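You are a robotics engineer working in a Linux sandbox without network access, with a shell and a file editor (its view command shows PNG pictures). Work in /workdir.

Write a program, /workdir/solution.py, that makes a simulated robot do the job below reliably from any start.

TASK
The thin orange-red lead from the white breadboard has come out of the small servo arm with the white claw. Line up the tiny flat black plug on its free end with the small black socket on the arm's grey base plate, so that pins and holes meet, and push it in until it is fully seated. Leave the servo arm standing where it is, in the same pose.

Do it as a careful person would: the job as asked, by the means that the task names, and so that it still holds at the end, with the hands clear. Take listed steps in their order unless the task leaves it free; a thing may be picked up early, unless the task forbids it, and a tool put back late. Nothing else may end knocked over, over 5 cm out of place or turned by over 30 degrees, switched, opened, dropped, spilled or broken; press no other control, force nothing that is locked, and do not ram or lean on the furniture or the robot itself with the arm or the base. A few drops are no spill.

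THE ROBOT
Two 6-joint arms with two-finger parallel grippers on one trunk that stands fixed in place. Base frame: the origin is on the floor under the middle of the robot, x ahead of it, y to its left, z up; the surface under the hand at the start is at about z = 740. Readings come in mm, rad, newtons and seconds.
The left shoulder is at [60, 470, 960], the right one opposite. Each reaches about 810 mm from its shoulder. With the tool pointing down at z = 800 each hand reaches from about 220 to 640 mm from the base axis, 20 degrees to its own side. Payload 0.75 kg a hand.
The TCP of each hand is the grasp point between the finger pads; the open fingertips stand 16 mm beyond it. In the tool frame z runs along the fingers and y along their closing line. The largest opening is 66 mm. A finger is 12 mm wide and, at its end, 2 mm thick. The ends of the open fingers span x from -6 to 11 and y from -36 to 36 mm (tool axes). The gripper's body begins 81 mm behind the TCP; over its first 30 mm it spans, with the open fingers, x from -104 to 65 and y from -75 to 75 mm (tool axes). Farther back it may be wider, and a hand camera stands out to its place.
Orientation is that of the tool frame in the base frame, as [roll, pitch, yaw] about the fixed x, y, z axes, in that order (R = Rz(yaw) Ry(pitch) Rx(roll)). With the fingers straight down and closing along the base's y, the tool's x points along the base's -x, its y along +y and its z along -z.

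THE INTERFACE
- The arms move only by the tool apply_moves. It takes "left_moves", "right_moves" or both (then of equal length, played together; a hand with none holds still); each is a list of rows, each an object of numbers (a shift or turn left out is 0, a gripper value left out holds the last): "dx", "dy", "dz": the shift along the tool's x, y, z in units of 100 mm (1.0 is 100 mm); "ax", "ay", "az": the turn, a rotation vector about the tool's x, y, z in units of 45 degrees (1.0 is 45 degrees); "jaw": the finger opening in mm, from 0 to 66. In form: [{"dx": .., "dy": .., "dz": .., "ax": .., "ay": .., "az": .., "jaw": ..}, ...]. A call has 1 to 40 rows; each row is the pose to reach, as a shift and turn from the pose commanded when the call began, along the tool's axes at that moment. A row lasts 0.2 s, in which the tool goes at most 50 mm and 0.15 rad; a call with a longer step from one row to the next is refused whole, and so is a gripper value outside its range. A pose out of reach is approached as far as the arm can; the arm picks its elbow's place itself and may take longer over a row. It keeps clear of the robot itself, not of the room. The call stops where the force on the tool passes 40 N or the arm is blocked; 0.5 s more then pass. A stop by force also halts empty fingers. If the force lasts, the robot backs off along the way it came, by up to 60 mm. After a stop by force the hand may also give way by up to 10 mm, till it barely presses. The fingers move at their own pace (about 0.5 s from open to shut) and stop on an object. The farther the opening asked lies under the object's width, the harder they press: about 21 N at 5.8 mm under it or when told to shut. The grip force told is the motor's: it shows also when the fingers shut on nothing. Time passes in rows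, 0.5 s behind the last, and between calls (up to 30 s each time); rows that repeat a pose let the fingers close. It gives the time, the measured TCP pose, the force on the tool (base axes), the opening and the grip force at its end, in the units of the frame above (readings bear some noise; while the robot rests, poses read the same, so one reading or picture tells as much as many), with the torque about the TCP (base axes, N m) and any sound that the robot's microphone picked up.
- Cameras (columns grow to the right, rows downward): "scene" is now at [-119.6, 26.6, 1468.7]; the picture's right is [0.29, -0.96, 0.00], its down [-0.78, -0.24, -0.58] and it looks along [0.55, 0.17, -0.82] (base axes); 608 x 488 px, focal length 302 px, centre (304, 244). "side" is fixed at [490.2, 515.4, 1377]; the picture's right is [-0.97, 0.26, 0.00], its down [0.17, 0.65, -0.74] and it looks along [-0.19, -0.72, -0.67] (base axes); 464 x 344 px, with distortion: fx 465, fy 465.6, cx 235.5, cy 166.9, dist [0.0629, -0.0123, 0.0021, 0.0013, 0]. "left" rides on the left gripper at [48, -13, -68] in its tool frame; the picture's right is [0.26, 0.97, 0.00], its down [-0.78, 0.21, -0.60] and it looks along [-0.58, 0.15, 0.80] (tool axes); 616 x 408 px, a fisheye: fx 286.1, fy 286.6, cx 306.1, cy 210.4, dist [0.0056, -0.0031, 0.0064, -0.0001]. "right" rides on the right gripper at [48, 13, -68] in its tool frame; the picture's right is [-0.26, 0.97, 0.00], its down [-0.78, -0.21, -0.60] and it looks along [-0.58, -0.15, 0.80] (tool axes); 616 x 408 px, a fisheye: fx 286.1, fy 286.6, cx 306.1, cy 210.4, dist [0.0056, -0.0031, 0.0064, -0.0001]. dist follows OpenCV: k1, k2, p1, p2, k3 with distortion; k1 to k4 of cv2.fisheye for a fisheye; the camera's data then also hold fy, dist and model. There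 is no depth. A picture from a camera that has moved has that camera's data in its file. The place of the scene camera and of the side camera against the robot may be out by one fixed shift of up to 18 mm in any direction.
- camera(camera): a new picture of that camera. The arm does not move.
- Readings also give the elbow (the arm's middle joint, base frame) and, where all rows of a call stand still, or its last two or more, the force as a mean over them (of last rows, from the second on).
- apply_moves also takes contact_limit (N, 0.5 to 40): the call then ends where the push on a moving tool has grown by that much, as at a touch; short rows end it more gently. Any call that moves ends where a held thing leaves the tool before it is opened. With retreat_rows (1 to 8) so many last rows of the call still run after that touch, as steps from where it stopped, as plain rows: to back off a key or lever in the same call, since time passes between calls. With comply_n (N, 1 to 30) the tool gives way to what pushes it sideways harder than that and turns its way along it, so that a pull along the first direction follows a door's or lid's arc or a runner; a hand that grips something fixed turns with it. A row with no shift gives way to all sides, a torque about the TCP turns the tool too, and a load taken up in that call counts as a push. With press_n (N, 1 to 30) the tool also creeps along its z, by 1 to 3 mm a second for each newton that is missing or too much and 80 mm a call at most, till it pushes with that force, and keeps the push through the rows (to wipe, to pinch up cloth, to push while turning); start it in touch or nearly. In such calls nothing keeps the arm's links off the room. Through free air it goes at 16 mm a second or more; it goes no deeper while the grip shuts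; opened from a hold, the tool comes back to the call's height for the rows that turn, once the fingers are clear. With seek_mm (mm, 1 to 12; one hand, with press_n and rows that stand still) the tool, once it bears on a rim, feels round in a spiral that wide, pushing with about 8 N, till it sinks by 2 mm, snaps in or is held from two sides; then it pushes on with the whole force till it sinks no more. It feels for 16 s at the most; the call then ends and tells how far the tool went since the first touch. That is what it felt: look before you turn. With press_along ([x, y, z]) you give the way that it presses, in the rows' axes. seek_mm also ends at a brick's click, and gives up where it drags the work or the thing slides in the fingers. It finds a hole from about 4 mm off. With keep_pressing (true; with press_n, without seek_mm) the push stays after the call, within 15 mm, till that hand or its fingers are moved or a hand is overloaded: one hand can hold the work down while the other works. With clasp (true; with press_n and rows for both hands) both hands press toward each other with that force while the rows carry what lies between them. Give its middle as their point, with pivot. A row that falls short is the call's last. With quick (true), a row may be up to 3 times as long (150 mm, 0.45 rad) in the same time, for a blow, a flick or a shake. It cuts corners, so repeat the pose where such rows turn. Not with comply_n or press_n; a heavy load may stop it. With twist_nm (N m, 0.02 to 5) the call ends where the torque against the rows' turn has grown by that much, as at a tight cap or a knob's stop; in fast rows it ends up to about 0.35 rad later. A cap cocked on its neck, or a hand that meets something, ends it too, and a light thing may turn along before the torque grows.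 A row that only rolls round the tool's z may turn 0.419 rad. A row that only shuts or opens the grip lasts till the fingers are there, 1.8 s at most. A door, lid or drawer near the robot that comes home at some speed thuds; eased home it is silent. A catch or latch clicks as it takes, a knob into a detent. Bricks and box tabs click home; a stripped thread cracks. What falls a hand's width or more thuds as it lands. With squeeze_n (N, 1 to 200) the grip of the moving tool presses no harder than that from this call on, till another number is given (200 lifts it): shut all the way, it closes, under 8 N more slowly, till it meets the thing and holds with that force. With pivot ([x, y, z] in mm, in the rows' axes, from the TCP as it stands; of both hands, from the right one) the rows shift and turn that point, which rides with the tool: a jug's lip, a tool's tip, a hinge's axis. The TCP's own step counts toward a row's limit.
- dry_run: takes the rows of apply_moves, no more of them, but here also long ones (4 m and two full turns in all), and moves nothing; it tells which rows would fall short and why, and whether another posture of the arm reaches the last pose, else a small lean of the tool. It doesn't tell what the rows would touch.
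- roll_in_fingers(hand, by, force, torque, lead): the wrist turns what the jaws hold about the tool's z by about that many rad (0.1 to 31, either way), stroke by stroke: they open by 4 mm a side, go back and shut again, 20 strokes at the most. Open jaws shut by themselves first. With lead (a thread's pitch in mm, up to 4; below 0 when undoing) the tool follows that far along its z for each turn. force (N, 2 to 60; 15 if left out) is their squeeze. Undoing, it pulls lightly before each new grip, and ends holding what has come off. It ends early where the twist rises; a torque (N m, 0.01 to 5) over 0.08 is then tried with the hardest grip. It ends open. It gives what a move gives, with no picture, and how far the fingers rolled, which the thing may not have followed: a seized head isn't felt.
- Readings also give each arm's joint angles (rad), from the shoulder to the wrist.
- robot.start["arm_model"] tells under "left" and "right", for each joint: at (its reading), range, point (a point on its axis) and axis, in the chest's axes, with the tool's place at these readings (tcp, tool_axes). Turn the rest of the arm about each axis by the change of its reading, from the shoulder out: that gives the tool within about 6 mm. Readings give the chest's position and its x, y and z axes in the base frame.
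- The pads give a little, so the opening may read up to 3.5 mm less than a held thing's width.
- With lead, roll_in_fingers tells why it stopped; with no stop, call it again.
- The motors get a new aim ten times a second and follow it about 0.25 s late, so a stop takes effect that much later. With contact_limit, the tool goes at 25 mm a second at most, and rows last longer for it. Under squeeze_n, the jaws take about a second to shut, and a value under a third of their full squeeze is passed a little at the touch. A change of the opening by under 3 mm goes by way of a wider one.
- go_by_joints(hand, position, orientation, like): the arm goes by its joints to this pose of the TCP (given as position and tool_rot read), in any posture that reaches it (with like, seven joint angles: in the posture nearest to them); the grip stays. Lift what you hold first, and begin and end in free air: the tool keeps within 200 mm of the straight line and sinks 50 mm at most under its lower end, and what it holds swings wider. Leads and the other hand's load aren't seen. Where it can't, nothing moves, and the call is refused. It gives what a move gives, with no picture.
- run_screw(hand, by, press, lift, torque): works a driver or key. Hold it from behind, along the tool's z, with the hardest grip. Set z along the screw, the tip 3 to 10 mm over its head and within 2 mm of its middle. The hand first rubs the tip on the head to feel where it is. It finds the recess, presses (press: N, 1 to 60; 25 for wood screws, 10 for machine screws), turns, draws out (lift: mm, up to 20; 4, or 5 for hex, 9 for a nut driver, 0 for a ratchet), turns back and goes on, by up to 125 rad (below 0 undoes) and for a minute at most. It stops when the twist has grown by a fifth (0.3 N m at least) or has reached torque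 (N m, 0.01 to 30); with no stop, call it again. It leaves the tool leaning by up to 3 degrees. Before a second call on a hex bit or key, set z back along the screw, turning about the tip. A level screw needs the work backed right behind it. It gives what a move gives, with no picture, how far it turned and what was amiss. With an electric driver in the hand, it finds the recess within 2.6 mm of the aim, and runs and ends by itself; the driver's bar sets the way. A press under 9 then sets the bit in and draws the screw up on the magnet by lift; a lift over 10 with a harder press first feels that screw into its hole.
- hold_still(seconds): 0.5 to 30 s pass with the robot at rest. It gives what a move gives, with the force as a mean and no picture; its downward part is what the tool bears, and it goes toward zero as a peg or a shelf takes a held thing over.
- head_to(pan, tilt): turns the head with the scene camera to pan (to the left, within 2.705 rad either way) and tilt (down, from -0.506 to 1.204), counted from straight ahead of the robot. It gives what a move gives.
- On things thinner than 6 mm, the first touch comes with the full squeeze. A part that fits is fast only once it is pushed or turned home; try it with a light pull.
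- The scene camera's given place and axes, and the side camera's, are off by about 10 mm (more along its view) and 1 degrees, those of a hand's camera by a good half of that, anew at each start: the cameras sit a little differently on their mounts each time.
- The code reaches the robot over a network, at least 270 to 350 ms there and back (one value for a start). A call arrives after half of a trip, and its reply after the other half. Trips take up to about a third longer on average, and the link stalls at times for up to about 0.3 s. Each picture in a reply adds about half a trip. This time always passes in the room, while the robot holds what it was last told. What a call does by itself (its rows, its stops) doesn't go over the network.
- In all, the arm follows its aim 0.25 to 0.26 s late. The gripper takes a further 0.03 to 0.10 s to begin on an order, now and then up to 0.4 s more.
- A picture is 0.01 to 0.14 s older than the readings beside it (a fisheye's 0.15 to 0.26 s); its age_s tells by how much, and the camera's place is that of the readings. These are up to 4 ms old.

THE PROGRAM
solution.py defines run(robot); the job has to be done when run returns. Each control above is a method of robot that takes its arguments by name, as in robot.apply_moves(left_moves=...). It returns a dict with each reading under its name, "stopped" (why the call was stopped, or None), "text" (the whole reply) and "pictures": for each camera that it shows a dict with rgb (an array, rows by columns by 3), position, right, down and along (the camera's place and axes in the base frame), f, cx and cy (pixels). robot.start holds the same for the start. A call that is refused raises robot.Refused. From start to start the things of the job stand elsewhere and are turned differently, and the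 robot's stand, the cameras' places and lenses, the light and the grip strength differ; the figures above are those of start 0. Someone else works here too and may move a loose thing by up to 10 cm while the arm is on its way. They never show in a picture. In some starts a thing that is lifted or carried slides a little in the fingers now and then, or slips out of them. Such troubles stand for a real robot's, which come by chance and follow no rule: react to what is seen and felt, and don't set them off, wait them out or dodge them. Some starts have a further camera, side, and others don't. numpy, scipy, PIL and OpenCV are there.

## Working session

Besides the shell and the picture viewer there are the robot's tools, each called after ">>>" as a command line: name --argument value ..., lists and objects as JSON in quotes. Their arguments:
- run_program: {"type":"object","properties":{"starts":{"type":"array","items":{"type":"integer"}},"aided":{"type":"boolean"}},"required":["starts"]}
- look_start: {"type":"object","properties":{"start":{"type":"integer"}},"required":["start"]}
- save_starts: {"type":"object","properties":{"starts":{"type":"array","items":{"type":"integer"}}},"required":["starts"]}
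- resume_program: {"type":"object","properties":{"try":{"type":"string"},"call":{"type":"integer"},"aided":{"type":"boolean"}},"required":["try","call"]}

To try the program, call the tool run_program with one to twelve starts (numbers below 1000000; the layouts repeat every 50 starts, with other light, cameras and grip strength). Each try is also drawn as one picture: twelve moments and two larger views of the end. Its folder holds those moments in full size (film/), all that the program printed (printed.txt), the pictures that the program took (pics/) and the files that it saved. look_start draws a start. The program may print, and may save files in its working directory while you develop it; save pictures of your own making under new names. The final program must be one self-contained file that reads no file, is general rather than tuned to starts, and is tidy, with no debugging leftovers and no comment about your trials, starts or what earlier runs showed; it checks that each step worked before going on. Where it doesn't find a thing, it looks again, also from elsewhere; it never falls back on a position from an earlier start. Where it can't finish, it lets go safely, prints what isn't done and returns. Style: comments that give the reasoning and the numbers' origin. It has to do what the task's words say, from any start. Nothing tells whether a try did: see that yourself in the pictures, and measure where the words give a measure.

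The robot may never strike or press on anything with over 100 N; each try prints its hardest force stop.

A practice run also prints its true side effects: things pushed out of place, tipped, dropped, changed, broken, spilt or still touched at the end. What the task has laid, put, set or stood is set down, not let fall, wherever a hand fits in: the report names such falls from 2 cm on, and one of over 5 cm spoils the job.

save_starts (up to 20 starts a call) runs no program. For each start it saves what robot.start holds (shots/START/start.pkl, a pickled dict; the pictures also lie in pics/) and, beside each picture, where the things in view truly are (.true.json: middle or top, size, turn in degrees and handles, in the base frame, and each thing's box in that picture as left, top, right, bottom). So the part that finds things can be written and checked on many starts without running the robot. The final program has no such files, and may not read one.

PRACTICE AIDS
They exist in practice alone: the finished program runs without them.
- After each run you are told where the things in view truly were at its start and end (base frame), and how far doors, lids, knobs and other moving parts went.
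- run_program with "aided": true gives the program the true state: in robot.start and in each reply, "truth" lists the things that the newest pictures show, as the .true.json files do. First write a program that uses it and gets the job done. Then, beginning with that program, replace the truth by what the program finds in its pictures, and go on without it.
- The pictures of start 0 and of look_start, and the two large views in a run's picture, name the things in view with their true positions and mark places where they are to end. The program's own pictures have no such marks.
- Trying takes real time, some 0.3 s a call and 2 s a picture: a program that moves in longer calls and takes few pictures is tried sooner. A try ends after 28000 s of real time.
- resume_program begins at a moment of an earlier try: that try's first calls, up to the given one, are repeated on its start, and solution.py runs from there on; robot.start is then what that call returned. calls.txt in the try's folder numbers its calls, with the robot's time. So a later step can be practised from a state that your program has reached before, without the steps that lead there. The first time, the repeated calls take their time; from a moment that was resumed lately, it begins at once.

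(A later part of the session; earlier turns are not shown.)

```bash
cd /workdir/dev; ls; wc -l src/*.py; cat mk.sh; cat src/80_grips.py
```

```text
a_.py
ba.py
base0.py
cal.py
cal2.pkl
cal2.py
cal3.py
d.py
dbg.py
dyn.py
e1.py
e2.py
e3.py
ed.py
ev.py
final_069.py
fing.py
fing2.py
jit.py
lib.py
mk.sh
mkset.py
mkset2.py
mont.py
offer.py
offer2_80.py
old_90_job.py
pix.py
reach.py
rigfit.py
rigfit2.py
seat.py
shapes.py
src
src_036
src_039
src_043
src_045
src_049
src_050
src_058
src_059
src_060
src_061b
src_067
src_069
src_old
st75.pkl
strip.py
t.py
t1.py
t_ctl.py
t_dep.py
t_dep2.py
t_dr2.py
t_drags.py
t_edge.py
t_far.py
t_fit.py
t_g.py
t_ins.py
t_l45.py
t_l7.py
t_map.py
t_miss.py
t_off.py
t_pick.py
t_plan.py
t_plug.py
t_pop.py
t_pull.py
t_pull2.py
t_route.py
t_route2.py
t_s1.py
t_s2.py
t_s3.py
t_s4.py
t_s5.py
t_s6.py
t_sc.py
t_shape.py
t_st2.py
t_stop.py
t_sv.py
t_swing.py
t_swing2.py
t_trace.py
t_v.py
t_wo.py
top.py
util.py
v1.py
v2.py
vp.py
x0.py
x1.py
x2.py
x3.py
x4.py
x5.py
x6.py
x7.py
x8.py
x9.py
y1.py
y10.py
y11.py
y12.py
y13.py
y14.py
y15.py
y16.py
y17.py
y18.py
y2.py
y3.py
y4.py
y5.py
y6.py
y7.py
y8.py
y9.py
   13 src/00_head.py
  136 src/10_geom.py
  235 src/20_view.py
   73 src/30_rig.py
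  169 src/40_plug.py
  208 src/50_arm.py
  128 src/60_bench.py
  254 src/70_survey.py
  233 src/80_grips.py
  347 src/90_job.py
 1796 total
#!/bin/sh
# mk.sh: dev build;  mk.sh final: without the debugging lines
cd /workdir/dev
if [ "$1" = final ]; then cat src/*.py | grep -v 'DBG' > ../solution.py; else cat src/*.py dbg.py $1 > ../solution.py; fi
python -m py_compile ../solution.py && wc -l ../solution.py


# ---------------------------------------------------------------- choosing a grip
# Each cost is the square of a risk over the amount at which it begins to matter, so a
# grip that costs under 1 is easy and one that costs over 3 is doubtful.

# The seated plug in the servo arm's axes. It also goes in back to front, but its pins meet,
# and the display lights, only with its gold side toward the servo and its lead arching away.
SEAT = pose([-52.0, 21.0, 22.0])
# It still goes in 3 degrees off upright and 6 degrees turned, which helps an arm at full reach.
LEEWAY = np.radians([(x, y, z) for x, y in ((0, 0), (-3, 0), (3, 0), (0, -3), (0, 3)) for z in (0, -6, 6)])
FLAT, EDGEWISE = 3.0, 12.0      # the plug's width between the fingers
STAND_OFF = pose([0, 0, -55])   # at a lean of 45 degrees this lifts the tips over the lead
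TAUT = 460.0                    # from the disc's middle to the plug, with the lead straight
SQUEEZED_OUT = [-3.6, 0, 2.7]   # mm along the tool's axes for each rad that closing fingers swing the plug
TURNS = np.radians([0, -25, 25, -50, 50])  # of a hand that draws the lead along

Grip = collections.namedtuple("Grip", "cost arm tool opening held width wound", defaults=[None] * 6)
Drag = collections.namedtuple("Drag", "cost arm start end shift", defaults=[None] * 4)


def tilted(held, angle):
    """The held plug, turned about the fingers' closing line through the middle of its foot."""
    foot = apply(held, [0, 0, -6])
    return pose(foot, about(Y, angle)) @ pose(-foot) @ held


def lifts_above(tools, floor):
    """How far each tool pose has to rise for the corners of the fingertips to clear the floor."""
    return np.maximum(floor - apply(tools, FINGER_BLADE[:4])[..., 2].min(axis=1), 0)


def within_blade(points):
    """How far points in tool axes lie inside the outline of FINGER_BLADE, seen along the closing line."""
    x, back = points[..., 0], FINGERTIP[2] - points[..., 2]
    return np.min([back, x + 1.6 + 0.365 * back, 8.2 + 0.2 * back - x], axis=0)


def shove_cost(tools, openings, width, lead):
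    """The cost of the fingers shoving the lead aside on their way in, which tips the plug."""
    points = apply(inv(tools), lead[2:])
    x, y, z = np.moveaxis(points, -1, 0)
    back, half = FINGERTIP[2] - z, np.reshape(openings, (-1, 1)) / 2
    # The wedge that a finger sweeps as it comes in and shuts.
    depth = np.min([within_blade(points), np.abs(y) - np.minimum(half, width / 2 + 0.1 * back),
                    half + 2.3 + 0.42 * back - np.abs(y)], axis=0)
    # The lead slides off the wedge's sides, but its blunt end carries the lead along.
    off_end = np.maximum(np.abs(x - FINGERTIP[0]) - 5, np.abs(np.abs(y) - half - 1) - 1)
    shove = np.maximum(np.maximum(depth + 2, back * np.clip(1 - off_end / 3, 0, 1)), 0)
    lever = 6 + LEAD_STEP * np.arange(2, len(lead))
    return 5 * np.tanh(((shove / lever).max(axis=1) / 0.15) ** 2 / 5)  # at worst it takes another look


class Planner(Survey):
    """Picks grips that suit both the place where the plug lies and the socket."""

    def __init__(self, link):
        super().__init__(link)
        self.seen = []   # the plug and its lead, each time they were found
        self.tried = []  # grips that have not led to a seated plug
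        self.drags = []  # drags that have been tried

    def effort(self, arm, tools, opening, least):
        """The cost of each tool pose; inf where it is out of reach or leaves less room than least."""
        cost = arm.strain(arm.joints_for(tools))
        able = np.isfinite(cost)
        gap = self.clearance(tools[able], np.broadcast_to(opening, able.shape)[able])
        cost[able] += np.where(gap < least, np.inf, (np.maximum(least + 8 - gap, 0) / 6) ** 2)
        return cost

    def seating(self, arm, held, width, least=0.5):
        """For each hold, its cost at the socket and how the plug is best set there."""
        seats = SEAT @ pose([0, 0, -6], Rotation.from_rotvec(LEEWAY).as_matrix()) @ pose([0, 0, 6])
        costs = self.effort(arm, self.rig @ seats @ inv(held)[:, None], width + 4, least) + length(LEEWAY / [0.04, 0.04, 0.15]) ** 2
        seats = seats[costs.argmin(axis=1)]
        # It is good to have room to rock the plug.
        rocked = [self.effort(arm, self.rig @ seats @ inv(tilted(held, angle)), width, 0.5) for angle in (-0.12, 0.12)]
        return 0.6 * costs.min(axis=1) + 0.2 * np.minimum(rocked, 4).sum(axis=0), seats

    @property
    def overstretch(self):
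        """By how much the socket lies farther from the breadboard than the straight lead reaches."""
        return length((self.rig @ SEAT - self.controller)[:3, 3]) - TAUT

    def winding(self, arm, plug, lead, tools, held):
        """For each grip, how far it curls the lead by the socket, and the odds that it is then round a finger."""
        seat, anchor = self.rig @ SEAT, self.controller[:3, 3]
        seated = seat @ inv(held)
        # The wrist cannot roll past its limits, so the joints decide which way round the hand turns.
        rolls = [arm.side * (q[:, 0] - q[:, 5] - q[:, 3] * np.cos(q[:, 4])) for q in map(arm.joints_for, (tools, seated))]
        turn = rolls[1] - rolls[0]
        turn += wrapped(bearing(seat[:3, 0]) - bearing(plug[:3, 0]) - turn)
        course = np.vstack([-plug[:3, 0], lead[4:] - plug[:3, 3], anchor - plug[:3, 3], anchor - seat[:3, 3]])
        curl = wrapped(np.diff(bearing(course))).sum() - turn
        # The lead passes over fingers that lean well, and catches only where it curls round to them.
        wrists = -inv(held)[:, :3, 2]
        ahead = (np.sign(curl) * bearing(-wrists) - 0.8) % (2 * np.pi)
        leaning = np.clip((length(wrists[:, :2]) - 0.2 - 0.4 * np.maximum(-wrists[:, 0], 0)) / 0.2, 0, 1)
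        wound = np.clip(np.abs(curl) - ahead, 0, 1) * leaning + np.clip(np.abs(curl) - 1, 0, 1) * (1 - leaning)
        return np.abs(curl), wound

    def winding_cost(self, *grips):
        """A wound lead is up to 50 mm shorter: taut, it tows the breadboard and pulls the plug out."""
        curl, wound = self.winding(*grips)
        taut = np.clip(self.overstretch / 50 + 1, 0, 2)
        return (np.maximum(curl - 2.2, 0) / 1.6) ** 2 + wound * (0.3 + 3.2 * taut)

    def ways_to_hold(self, arm, width, lead):
        """Costs, tool poses, openings and holds that fit the socket; lead and tools in the plug's axes."""
        flat = width == FLAT
        # Friction holds the plug edgewise up to 30 degrees askew; beyond that it flips flat.
        heading, skew, lean, slide, rise = combinations(
            np.radians([90, 270] if flat else [0, 180]), np.radians([0] if flat else np.arange(-21, 22, 7)),
            np.radians(np.arange(-36, 57, 4)), (-2.5, 0, 2.5) if flat else [0], (0, 2) if flat else [0])
        # The tips cover the plug's middle, and their lower corner stays 3 mm above its foot.
        tips = np.c_[slide if flat else 2 * np.sin(lean), 0 * lean, np.maximum(-1.5, 6 * np.abs(np.sin(lean)) - 3) + rise]
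        held = inv(pose(axes=about(Z, heading + skew)) @ pose(tips, pointing_down(0, lean)) @ pose(-FINGERTIP))
        cost = self.seating(arm, held, width)[0] + (rise / 3) ** 2 + (skew / 0.27) ** 2
        # The camera needs a corner that stands out, and cannot tell a tilt face on or end on.
        cost += flat * ((slide - 2) / 4) ** 2 + unit(apply(inv(held), arm.mount[:3, 3])) ** [4, 0, 20] @ [0.4, 0, 0.5]
        # Fingers that shut on the flat faces swing the plug into line, so they may come at it askew.
        # Its foot's edge stays level as it swings, and it slides off the pads by SQUEEZED_OUT.
        k, tip, turn, room = combinations(np.flatnonzero(cost < 8), *[np.radians(np.arange(-45, 46, 15) if flat else [0])] * 2,
                                          (8, 16) if flat else (8, 16, 28))
        k, tip, turn, room = (part[np.hypot(tip, turn) < 0.8] for part in (k, tip, turn, room))
        tools = pose(axes=about(Z, turn) @ about(Y, tip)) @ inv(held)[k] @ pose(np.outer(np.hypot(tip, turn), SQUEEZED_OUT))
        openings = np.abs(tools[:, :3, 1]) @ (PLUG[1] - PLUG[0]) + room
        cost = cost[k] + (np.hypot(tip, turn) / 0.55) ** 2 + (room / 50) ** 2 + shove_cost(tools, openings, width, lead)
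        good = cost < 9
        return cost[good], tools[good], openings[good], held[k][good]

    def plan_grip(self, plug, lead):
        best, floor = Grip(np.inf), apply(plug, PLUG_SKIN)[:, 2].min()
        for arm, width in itertools.product(self.arms, (EDGEWISE, FLAT)):
            cost, tools, openings, held = self.ways_to_hold(arm, width, apply(inv(plug), lead))
            # Where the plug has fallen over, the bench keeps the tips from covering as much of it.
            # They make up for some of that by going nearer to its foot.
            lifts = lifts_above(plug @ tools, floor)
            shifts = np.outer(lifts, [*-0.3 * plug[:2, 2], 1])
            tools, held = shifted(plug @ tools, shifts), held @ pose(-shifts @ plug[:3, :3])
            covered = np.clip(0.5 + within_blade(apply(held, PLUG_SKIN)) / 2, 0, 1).mean(axis=1)
            cost += (np.maximum(0.35 - covered, 0) / 0.1) ** 2 + (lifts / 5) ** 2 + self.winding_cost(arm, plug, lead, tools, held)
            cost += sum(apart(inv(held), inv(old.held)) < 30 for old in self.tried if old.arm is arm)
            cost, k = self.cheapest_pick(arm, cost, tools, openings, best.cost, 600)
            if cost < best.cost:
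                wound = self.winding(arm, plug, lead, tools, held)[1][k] > 0.3
                # Tips that are to touch the bench aim 2 mm into it, which presses with about 1 N.
                best = Grip(cost, arm, shifted(tools[k], [0, 0, -min(lifts[k], 2)]), openings[k], held[k], width, wound)
        return best

    def cheapest_pick(self, arm, costs, tools, openings, bound, count):
        """The least cost, with the effort of getting there added, and its index.

        Of those that may stay under bound it tries count, mostly from among the cheapest.
        """
        at_least = costs + arm.strain(arm.joints_for(tools))
        if not (at_least < bound).any():
            return np.inf, None
        k = np.argsort(at_least)[np.unique(np.geomspace(1, (at_least < bound).sum(), count).astype(int)) - 1]
        costs = costs[k] + self.effort(arm, np.array([tools[k], tools[k] @ STAND_OFF]), openings[k], 7.0).max(axis=0)
        return costs.min(), k[costs.argmin()]

    def spots_for(self, plug, lead, now):
        """Where the lead, at rest as lead and lying as now, may be drawn to.

        Gives the shift to each spot and, for each of TURNS, the cost of going on from there.
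        """
        anchor, handle = self.controller[:3, 3], min(13, len(lead) - 1, len(now) - 1)
        out, gone = lead[0] - anchor, now[0] - lead[0]
        swing, pull = combinations(np.arange(-0.9, 0.91, 0.1), np.arange(-50, max(TAUT - 20 - length(out), 1), 25))
        spots = anchor + about(Z, swing) @ out * (1 + np.outer(pull / length(out), [1, 1, 0]))
        free = (self.off_plate(spots) > 25) & (spots[:, 0] > self.front + 20)
        swing, pull, spots = swing[free], pull[free], spots[free]
        # The plug turns along with half of the swing; what else it has turned so far is taken to go on.
        turned = bearing(now[handle] - now[0]) - bearing(lead[handle] - lead[0])
        extra = wrapped(turned - 0.5 * wrapped(bearing(out + gone) - bearing(out)))
        heading = 0.5 * swing + extra * np.clip((spots - lead[0]) @ gone / (gone @ gone + 400), 0, 1.2)
        moves = pose(spots, about(Z, heading)) @ pose(-lead[0])
        scatter = np.arange(-2, 3) * 0.35
        outcomes = moves[:, None] @ pose(lead[handle], about(Z, scatter)) @ pose(-lead[handle])
        cost = np.full(outcomes.shape[:2], 15.0)
        for arm, width in itertools.product(self.arms, (EDGEWISE, FLAT)):
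            costs, tools, openings, held = self.ways_to_hold(arm, width, apply(inv(plug), lead))
            for at in np.ndindex(cost.shape if len(costs) else 0):
                there = outcomes[at] @ plug
                wound = costs + self.winding_cost(arm, there, apply(outcomes[at], lead), there @ tools, held)
                cost[at] = min(cost[at], self.cheapest_pick(arm, wound, there @ tools, openings, cost[at], 10)[0])
        # The lead swings round the breadboard more readily than it straightens or curls.
        cost += ((swing / 0.9) ** 2 + (pull / 110) ** 2)[:, None]
        # It keeps half of the hand's turn, give or take 20 degrees.
        odds = np.exp(-((scatter[:, None] - 0.5 * TURNS) / 0.4) ** 2)
        odds /= odds.sum(axis=0)
        # From a poor spot the way leads on by a further drag.
        onward = ((cost @ odds).min(axis=1) + 3 + length(spots[:, None] - spots) / 40).min(axis=1)
        return (apply(moves, lead[handle]) - now[handle]) * [1, 1, 0], np.minimum(cost, onward[:, None]) @ odds

    def at_rest(self):
        """How plug and lead will lie after a drag: as last seen, unless the plug had only just fallen."""
        ups = np.array([plug[2, :3] for plug, _ in self.seen])
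        return self.seen[np.flatnonzero(np.tril(ups @ ups.T, -1).max(axis=1) > 0.9).max(initial=0)]

    def plan_drag(self, lead):
        """The best way to take hold of the lead and draw the plug to a better spot."""
        best = Drag(np.inf)
        at_rest = self.at_rest() if self.seen else (pose(lead[0], about(Z, bearing(lead[0] - lead[8]))), lead)
        k, heading, lean, roll = combinations(np.arange(6, len(lead) - 2, 2), np.radians([-30, 0, 30, 150, 180, 210]),
                                              np.radians(np.arange(-30, 61, 15)), (0, -0.4, 0.4))
        axes = pointing_down(heading + bearing(lead[k + 2] - lead[k - 2]), lean) @ about(X, roll)
        tools = pose(lead[k], axes) @ pose([0, 0, 5] - FINGERTIP)
        tools = shifted(tools, np.outer(lifts_above(tools, TABLE - 0.5), [0, 0, 1]))
        # 50 mm from the plug the lead stands clear of the bench and still steers the plug.
        base = 2 * shove_cost(tools, 16.0, 0.0, lead[:24]) + ((k - 13) / 10) ** 2 + 2 * (k < 10) + (roll / 0.25) ** 2 + 2 * (lean > 0.8)
        base[(roll != 0) & (lead[k, 2] < TABLE + 10)] = np.inf  # the lower finger would meet the bench
        shifts, onward = self.spots_for(*at_rest, lead)
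        # A drag has risks of its own: an arch that runs along the plug's faces readily rolls over.
        onward += 1.2 + 2 * unit(apply(inv(at_rest[0]), at_rest[1][:14])[-1, :2])[1] ** 2 + 0.8 * TURNS ** 2
        onward[length(shifts)[:, None] + 30 * np.abs(TURNS) < 25] = np.inf  # it would spring back
        onward += sum(2.0 * (length(shifts - old.shift) < 50)[:, None] for old in self.drags)
        anchor = self.controller[:3, 3]
        farthest = max(TAUT - 10, length(lead[0] - anchor) + 10)  # beyond that the lead tows the breadboard
        for arm in self.arms:
            start = base + self.effort(arm, np.array([tools, tools @ STAND_OFF]), 16, 9.0).max(axis=0)
            n = np.flatnonzero(np.isfinite(start))
            for spot, turn in zip(*np.unravel_index(np.argsort(onward, axis=None), onward.shape)):
                if onward[spot, turn] + start.min() / 3 < best.cost:
                    places = lead[k[n]] + shifts[spot]
                    ends = pose(places, about(Z, TURNS[turn])) @ shifted(tools[n], -lead[k[n]])
                    towed = np.maximum(length(places - anchor) + LEAD_STEP * k[n] - farthest, 0)
                    cost, m = self.cheapest_pick(arm, start[n] + (towed / 12) ** 2 + np.where(towed > 40, np.inf, 0),
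                                                 ends, np.full(len(n), 16), 3 * (best.cost - onward[spot, turn]), 20)
                    if onward[spot, turn] + cost / 3 < best.cost:
                        best = Drag(onward[spot, turn] + cost / 3, arm, tools[n[m]], ends[m], shifts[spot])
        return best
```

```bash
cd /workdir/dev; cat src/90_job.py
```

```text
# ---------------------------------------------------------------- the job

HOVER = 10.0  # above the seat; the lead's arch then still passes under the boom
ABOVE = pose([-6, 0, HOVER])  # a little away from the servo, as the hand arrives some millimetres off
SLACK = 12.0
ATTEMPTS, PATIENCE = 16, 1800.0  # seconds; an attempt takes about 100


class Job(Planner):
    def __init__(self, link):
        super().__init__(link)
        self.expected = None  # where the plug was left
        self.working = None   # the arm whose hand is down among the things
        self.put_down = None  # the tool pose at which that hand, if shut, can let go
        self.tugged = False   # whether the plug has once come out on being let go

    def attempt(self):
        """One go at the job, from wherever the plug lies; tells whether it ended seated."""
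        if self.rig_has_moved():
            self.survey()
        plug, lead = self.find_plug(self.expected)
        self.expected, grip = lead[0], Grip(np.inf)
        if plug is not None:
            self.seen.append((plug, lead))
            grip = self.plan_grip(plug, lead)
        drag = self.plan_drag(lead) if grip.cost > 2.5 else Drag(np.inf)
        # Each drag that did not help counts against the next.
        if drag.cost + len(self.drags) < grip.cost:
            self.drag(drag, lead)
            return False
        if np.isinf(grip.cost):
            self.rig_pixels = None  # the next attempt surveys the bench anew
            raise Failed("neither hand can get at the plug or its lead")
        self.tried.append(grip)
        self.plug_in(grip, self.pick(grip, plug))
        seated = grip.arm.tool
        self.let_go()
        if not self.link.snapped:
            self.tugged = True
            raise Failed("the plug came out again when it was let go")
        if not self.display_lit():
            self.unplug(grip, seated)
            raise Failed("the display stays dark, so the pins have not met")
        return True

    def stand_off(self, arm, tool, opening):
        self.park(self.other(arm))
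        self.travel(arm, tool @ STAND_OFF, opening)
        arm.creep(tool @ STAND_OFF)
        self.check_rig()
        self.working = arm

    def check_rig(self):
        if self.rig_has_moved():
            raise Failed("the servo arm has been moved")

    def close_on(self, arm, tool):
        for back in (12, 5, 2, 0, -0.5):  # friction stops the hand a little short
            arm.creep(tool @ pose([0, 0, -back]))
        self.put_down = tool
        arm.grip(0, 5)

    def drag(self, drag, lead):
        """Draws the lead along the bench; the plug trails and stands up again by itself."""
        arm = drag.arm
        self.drags.append(drag)
        self.stand_off(arm, drag.start, 16)
        arm.creep(drag.start @ pose([0, 0, -35]))
        self.close_on(arm, self.aim_at_lead(arm, drag.start, lead))
        self.carry(arm, drag.end)
        self.put_down = drag.end
        # The lead is too thin to show in the opening, but the camera sees it leave the fingers.
        view = arm.look()
        seam = view.silhouette(arm.tool, boxes([5, -7, 0, 13, 7, 18]))
        DBG('lead', arm.opening, float(view.orange[seam].max()))
        if view.orange[seam].max() < 0.3:
            raise Failed("the lead has not come along")
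        self.expected = self.expected + drag.shift

    def aim_at_lead(self, arm, tool, lead):
        """Corrects the tool pose by where the lead shows from just behind it."""
        view, near = arm.look(), lead[length(lead - apply(tool, FINGERTIP)) < 40]
        shifts = np.stack(combinations(np.arange(-6, 7), np.arange(-12, 13), [0]), axis=1) @ tool[:3, :3].T
        pixels = view.project(near + shifts[:, None])
        wire = np.minimum(2 * cv2.GaussianBlur(view.orange, (0, 0), 2), 1)
        share = sample(wire, pixels, mode="constant").sum(axis=1) / np.maximum(view.sees(pixels).sum(axis=1), 6)
        best = np.argmax(share - 0.01 * length(shifts))
        DBG('aim', shifts[best] @ tool[:3, :3], float(share[best]))
        if share[best] < 0.4:
            raise Failed("the lead is not where it was seen")
        arm.creep(shifted(tool, shifts[best]) @ pose([0, 0, -25]))
        return shifted(tool, shifts[best])

    def carry(self, arm, goal):
        """Takes what the hand holds to goal, just clear of the bench, and sets it down."""
        arm.follow(arm.sweep(arm.tool, shifted(arm.tool, [0, 0, 5])))
        arm.follow(self.low_route(arm, shifted(goal, [0, 0, 5])))
        for _ in range(2):
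            arm.creep(goal)

    def pick(self, grip, plug):
        """Takes the plug, looking at it again on the way in; gives its pose in the hand."""
        arm, approach = grip.arm, inv(plug) @ grip.tool
        self.stand_off(arm, grip.tool, grip.opening)
        x, found = np.zeros(6), False
        for back in (35, 20, 12):
            # Each picture is fitted alone: the play in the joints spoils so short a baseline.
            view = arm.look()
            sight = (view, lambda x: inv(view.frame) @ nudged(plug, x), plug_outline(view))
            slide = view.frame[:3, :3] @ best_slide(view, sight[1](x), sight[2])
            fit, _, share = fit_outlines([sight], [3, 3, 2, 0.03, 0.03, 0.03], (5, 4, 3, 2, 2), x + [*slide, 0, 0, 0])
            (DBG if back == 12 else DBG2)('approach', fit[:3], np.degrees(fit[3:]), share)
            # From close by the lead may hide much of the plug; then the last good fit stands.
            if share > 0.5:
                x, found = fit, True
            elif not found or share < 0.25:
                raise Failed("the plug is not where it was seen")
            arm.creep(nudged(plug, x) @ approach @ pose([0, 0, -back]))
        self.close_on(arm, nudged(plug, x) @ approach)
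        self.expected = None
        arm.follow(arm.sweep(arm.tool, self.put_down @ pose([0, 0, -20])))
        return self.sight_held(grip, grip.held)

    def sight_held(self, grip, held, proof=0.0):
        """The plug's pose in the hand, seen against the bright bench.

        It stays as held says unless a share of proof of its outline fits another one.
        """
        arm = grip.arm
        # The pads give by about a millimetre, and a plug that sits askew is wider.
        if not 0.85 * grip.width - 1 < arm.opening < grip.width + 2:
            raise Failed(f"the fingers are {arm.opening} mm apart, not on the plug as planned")
        view, sightline = arm.look(), about(Y, np.arctan2(*(held - arm.mount)[[0, 2], 3]))

        def moved(x):
            return nudged(held, np.r_[sightline @ x[:3], x[3:]])

        sight = (view, lambda x: inv(arm.mount) @ moved(x), plug_outline(view))
        # Between the pads it can slide and pivot. Held edgewise it may also sit askew, but it is
        # seen face on, so blur changes its outline more than its distance or a pivot does.
        spread = [1.5, 0.3, 0.15, 0.04, 0.025, 0.04] if grip.width == EDGEWISE else [1.5, 0.2, 1.5, 0.02, 0.08, 0.02]
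        fits = []
        for across, deep, angle in itertools.product((0, -3, 3), (0, -3, 3), (0, -0.3, 0.3)):
            x, _, share = fit_outlines([sight], spread, (6, 4, 3, 2, 2), [across, 0, deep, 0, angle, 0])
            # An outline that the near finger hides speaks neither for nor against a pose.
            shown = len(sight[2](sight[1](x))[0])
            fits.append((x, 0.5 + (share - 0.5) * shown / (shown + 4)))
        x, share = max(fits, key=lambda fit: fit[1] - 0.02 * length(fit[0] / spread))
        DBG('held', arm.opening, x[:3], np.degrees(x[3:]), share)
        if share < 0.4:
            raise Failed("the plug does not show between the fingers")
        return moved(x) if share > proof else held

    def plug_in(self, grip, held):
        arm = grip.arm
        self.check_rig()
        # The plug may slide on the way, so look again where it last has a bright ground.
        path = np.array([arm.tool, *self.low_route(arm, self.rig @ ABOVE @ self.seat_for(grip, held) @ inv(held))])
        eyes, plugs = (apply(inv(self.rig) @ path, part[:3, 3]) for part in (arm.mount, held))
        bright = np.isinf(hits(eyes, unit(plugs - eyes), RIG, 12.0))
        way = path[:np.flatnonzero(bright).max(initial=0) + 1]
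        for proof in (0.6, 0.0):
            arm.follow(way)
            held, opening = self.sight_held(grip, held, proof), arm.opening
            seat = self.seat_for(grip, held)
            above = self.rig @ ABOVE @ seat @ inv(held)
            if (grip.wound or self.tugged) and self.overstretch > -40:
                self.gain_slack(arm, above)
            arm.follow(self.low_route(arm, above))
            arm.creep(above)
            if self.insert(grip, self.sight_socket(arm, held) @ seat, held, opening):
                return
            arm.creep(above)
            way = self.low_route(arm, way[-1])
        raise Failed("the plug does not go into the socket")

    def seat_for(self, grip, held):
        (cost,), (seat,) = self.seating(grip.arm, held[None], grip.width, -0.5)
        if np.isinf(cost):
            raise Failed("held like this, the plug cannot be brought to the socket")
        DBG2('seat', cost, tw(inv(SEAT) @ seat))
        return seat

    def gain_slack(self, arm, above):
        """Draws a lead that barely reaches a little past the socket, so that it does not pull the plug out."""
        away = apply(above, FINGERTIP) - self.controller[:3, 3]
        shifts = about(Z, np.arange(-1.2, 1.21, 0.2)) @ (SLACK * unit(away * [1, 1, 0]))
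        gain = shifts @ unit(away) - self.effort(arm, shifted(above, shifts), arm.opening, 5.0)
        if gain.max() > 0:
            arm.follow(self.low_route(arm, shifted(above, shifts[np.argmax(gain)])))
            DBG('slack', float(gain.max()))

    def low_route(self, arm, goal):
        """A way for a hand that holds the plug or the lead: low, without stretching the lead
        and without winding it round the servo arm."""
        ends, anchor = apply(inv(self.rig) @ [arm.tool, goal], FINGERTIP), (inv(self.rig) @ self.controller)[:3, 3]

        def round_rig(points):
            return wrapped(bearing(points) - bearing(anchor))

        def allowed(tips):
            tips = apply(inv(self.rig), tips)
            # Where the lead runs past the boom it has to stay under it.
            under = np.isfinite(hits(tips * [1, 1, 0] + [0, 0, 100], unit((anchor - tips) * [1, 1, 0]), TOWER, 30.0))
            return ((tips[:, 2] > ends[:, 2].min() - 2) & (tips[:, 2] < np.maximum(ends[:, 2].max() + 2, np.where(under, 40, 65)))
                    & (length(tips - anchor) < max(length(ends - anchor).max() + MARGIN, TAUT - 25))
                    & ((np.cos(round_rig(tips) - round_rig(ends).mean()) > -0.95) | (abs(round_rig(ends[1])) > 2))
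                    & (box_distance(tips, FOOT) > min(12, box_distance(ends, FOOT).min() - 1)))
        return self.route(arm, goal, allowed)

    def sight_socket(self, arm, held):
        """The servo arm's pose as this hand sees it from here, which cancels the arm's errors."""
        view = arm.look()
        view.free[grown(view.silhouette(arm.tool @ held, [PLUG]), 6)] = 0
        pivot = SEAT[:3, 3]
        in_camera = inv(view.frame) @ self.rig @ pose(pivot)
        sight = (view, lambda x: in_camera @ from_twist(x) @ pose(-pivot), rig_outline(view))
        fits = [fit_outlines([sight], np.repeat([1.0, 0.005], 3), (7, 5, 3, 2, 2), np.r_[offset, 0, 0, 0])
                for offset in np.vstack([np.zeros(3), 3 * sphere(8)])]
        x, _, share = max(fits, key=lambda fit: fit[2] - 0.01 * length(fit[0][:3]))
        DBG('socket', x[:3], np.degrees(x[3:]), share)
        if share < 0.3:
            self.rig_pixels = None
            raise Failed("the socket is not where it was seen")
        return view.frame @ sight[1](x)

    def insert(self, grip, seat, held, opening):
        """Lowers the plug into the socket and pushes it home; tells whether it snapped in.

        It goes in within about 2 mm and 4 degrees, so after a miss it is set down a little
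        aside, and then rocked. A changed opening means that it has turned in the fingers.
        """
        arm, home = grip.arm, seat @ inv(held)
        along = unit(np.cross(home[:3, 1], [0, 0, 1]))
        lowering = [(z, 0, 0) for z in (8, 6, 4, 3, 2, 1, 0, -0.7)] + [(-1, 0, 2)] * 2
        rocking = [(-1, angle, 2) for angle in np.radians([-5, -10, -15, -7, 0, 5, 10, 15, 7, 0])]

        def goes_in(aside, steps):
            for z, angle, push in steps:
                if self.link.snapped or abs(arm.opening - opening) > 1.5:
                    break
                tool = shifted(seat @ inv(tilted(held, angle)), aside * along + [0, 0, z])
                if np.isfinite(self.effort(arm, tool[None], grip.width, -1.5)[0]):
                    arm.creep(tool, push=push)
                    (DBG if self.link.snapped else DBG2)('ins', aside, z, round(np.degrees(angle)), tw(inv(seat) @ arm.tool @ held), arm.opening)
            return self.link.snapped and self.push_home(arm)

        if goes_in(0, lowering):
            return True
        # A plug that bears on the socket too soon sits farther along the line of sight than it seemed.
        sight = seat[:3, 3] - apply(home, arm.mount[:3, 3])
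        likely = (seat - arm.tool @ held)[2, 3] * np.clip(sight @ along / (abs(sight[2]) + 1), -1.5, 1.5)
        asides = sorted((0, -2.5, 2.5, -5, 5), key=lambda aside: abs(aside - likely))
        return (any(goes_in(aside, lowering[1:]) for aside in filter(None, asides))
                or any(goes_in(aside, lowering[1:] + rocking) for aside in asides[:3]))

    def push_home(self, arm):
        """Presses the plug right down; tells whether it stays in once the hand eases off.

        It snaps in up to 2 mm off its seat, and pops out within 6 s if fingertips that bear on
        the socket keep it there. Then it gets a short push only, and slides home as it is let go.
        """
        home = arm.tool
        for pushes in ((4, 8, 8, 8, 3), (5,), (8,)):
            for push in pushes:
                arm.creep(home, push=push)
            arm.ease_off()
            if self.link.snapped:
                break
        return self.link.snapped

    def unplug(self, grip, seated):
        self.stand_off(grip.arm, seated, grip.width + 4)
        self.close_on(grip.arm, seated)
        self.put_down, self.expected = grip.tool, None
        grip.arm.creep(shifted(seated, [0, 0, HOVER]))

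    def let_go(self):
        """Sets down what the hand holds, unless it is plugged in, and draws the fingers off it."""
        arm, put_down = self.working, self.put_down
        self.working = self.put_down = None
        if arm is None:
            return
        if put_down is not None and arm.holding and not self.link.snapped and apart(arm.tool, put_down) > 5:
            with reported():
                self.carry(arm, put_down)
        if self.expected is None:
            self.expected = np.r_[apply(arm.tool, FINGERTIP)[:2], TABLE + 10]
        start, opening = arm.tool, arm.opening
        if put_down is not None:
            arm.grip(opening + 5, 5)
            # The hand wavers by 2 mm as it rises, so the fingers open further. Where the servo
            # leaves one of them no room, the hand gives way to the other side.
            aside = max(np.outer([0, -4, 4], [0, 1, 0]), key=lambda shift: min(self.clearance(start @ pose(shift), opening + 14), 6))
            arm.creep(start @ pose(0.4 * aside), opening + 9)
            start = start @ pose(aside)
            arm.creep(start, opening + 14)
        way = self.way_out(arm, start)
        for tool in way[:7]:
            arm.creep(tool)
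        arm.follow(way[7:])

    def way_out(self, arm, start):
        """Tool poses that draw the fingers back, tipping the hand where that spares the arm a stretch."""
        tips = np.stack(combinations(*[(0, -0.1, 0.1, -0.2, 0.2)] * 2, [0]), axis=1)
        # Short steps at first give the lead time to slide off the fingers.
        shares = [0.04, 0.08, 0.13, 0.19, 0.26, 0.34, 0.45, 0.6, 0.8, 1]
        ways = np.array([start @ from_twist(np.outer(shares, [*STAND_OFF[:3, 3], *tip])) for tip in tips])
        return ways[np.argmin(self.effort(arm, ways[:, -3:], arm.opening, 0.5).max(axis=1) + length(tips / 0.1) ** 2)]

    def display_lit(self):
        """Whether the display on the base plate shows its cyan text, some 200 square mm of it."""
        middle, views = apply(self.rig, RIG[1].mean(axis=0)), []
        arm = self.take_turn(middle)
        for _ in range(3):
            view = self.view_of(arm, middle, (200, 250, 300), views, small=True)
            views.append(view)
            red, green, blue = view.rgb[grown(view.silhouette(self.rig, RIG[1:2]), 8)].T
            cyan = (np.minimum(green, blue) > red + 40) & (green > 100)
            area = cyan.sum() * (length(middle - view.frame[:3, 3]) / view.focal[0]) ** 2
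            DBG('cyan', float(area))
            if area > 25:
                return True
        return False


def run(robot):
    job, lit = Job(Link(robot)), False
    for _ in range(ATTEMPTS):
        with reported():
            lit = job.attempt()
        with reported():
            job.let_go()
        if job.link.snapped or job.link.state["t"] > PATIENCE:
            break
    for arm in job.arms:
        with reported():
            job.park(arm)
    if not job.link.snapped:
        print("Not done: the plug is not in its socket.")
        return
    if not lit:
        print("Not sure: the plug is in its socket, but the display was not seen to light.")
    if job.overstretch > 30:
        print("The socket lies at the end of the lead's reach, so the breadboard may have been drawn along.")
```

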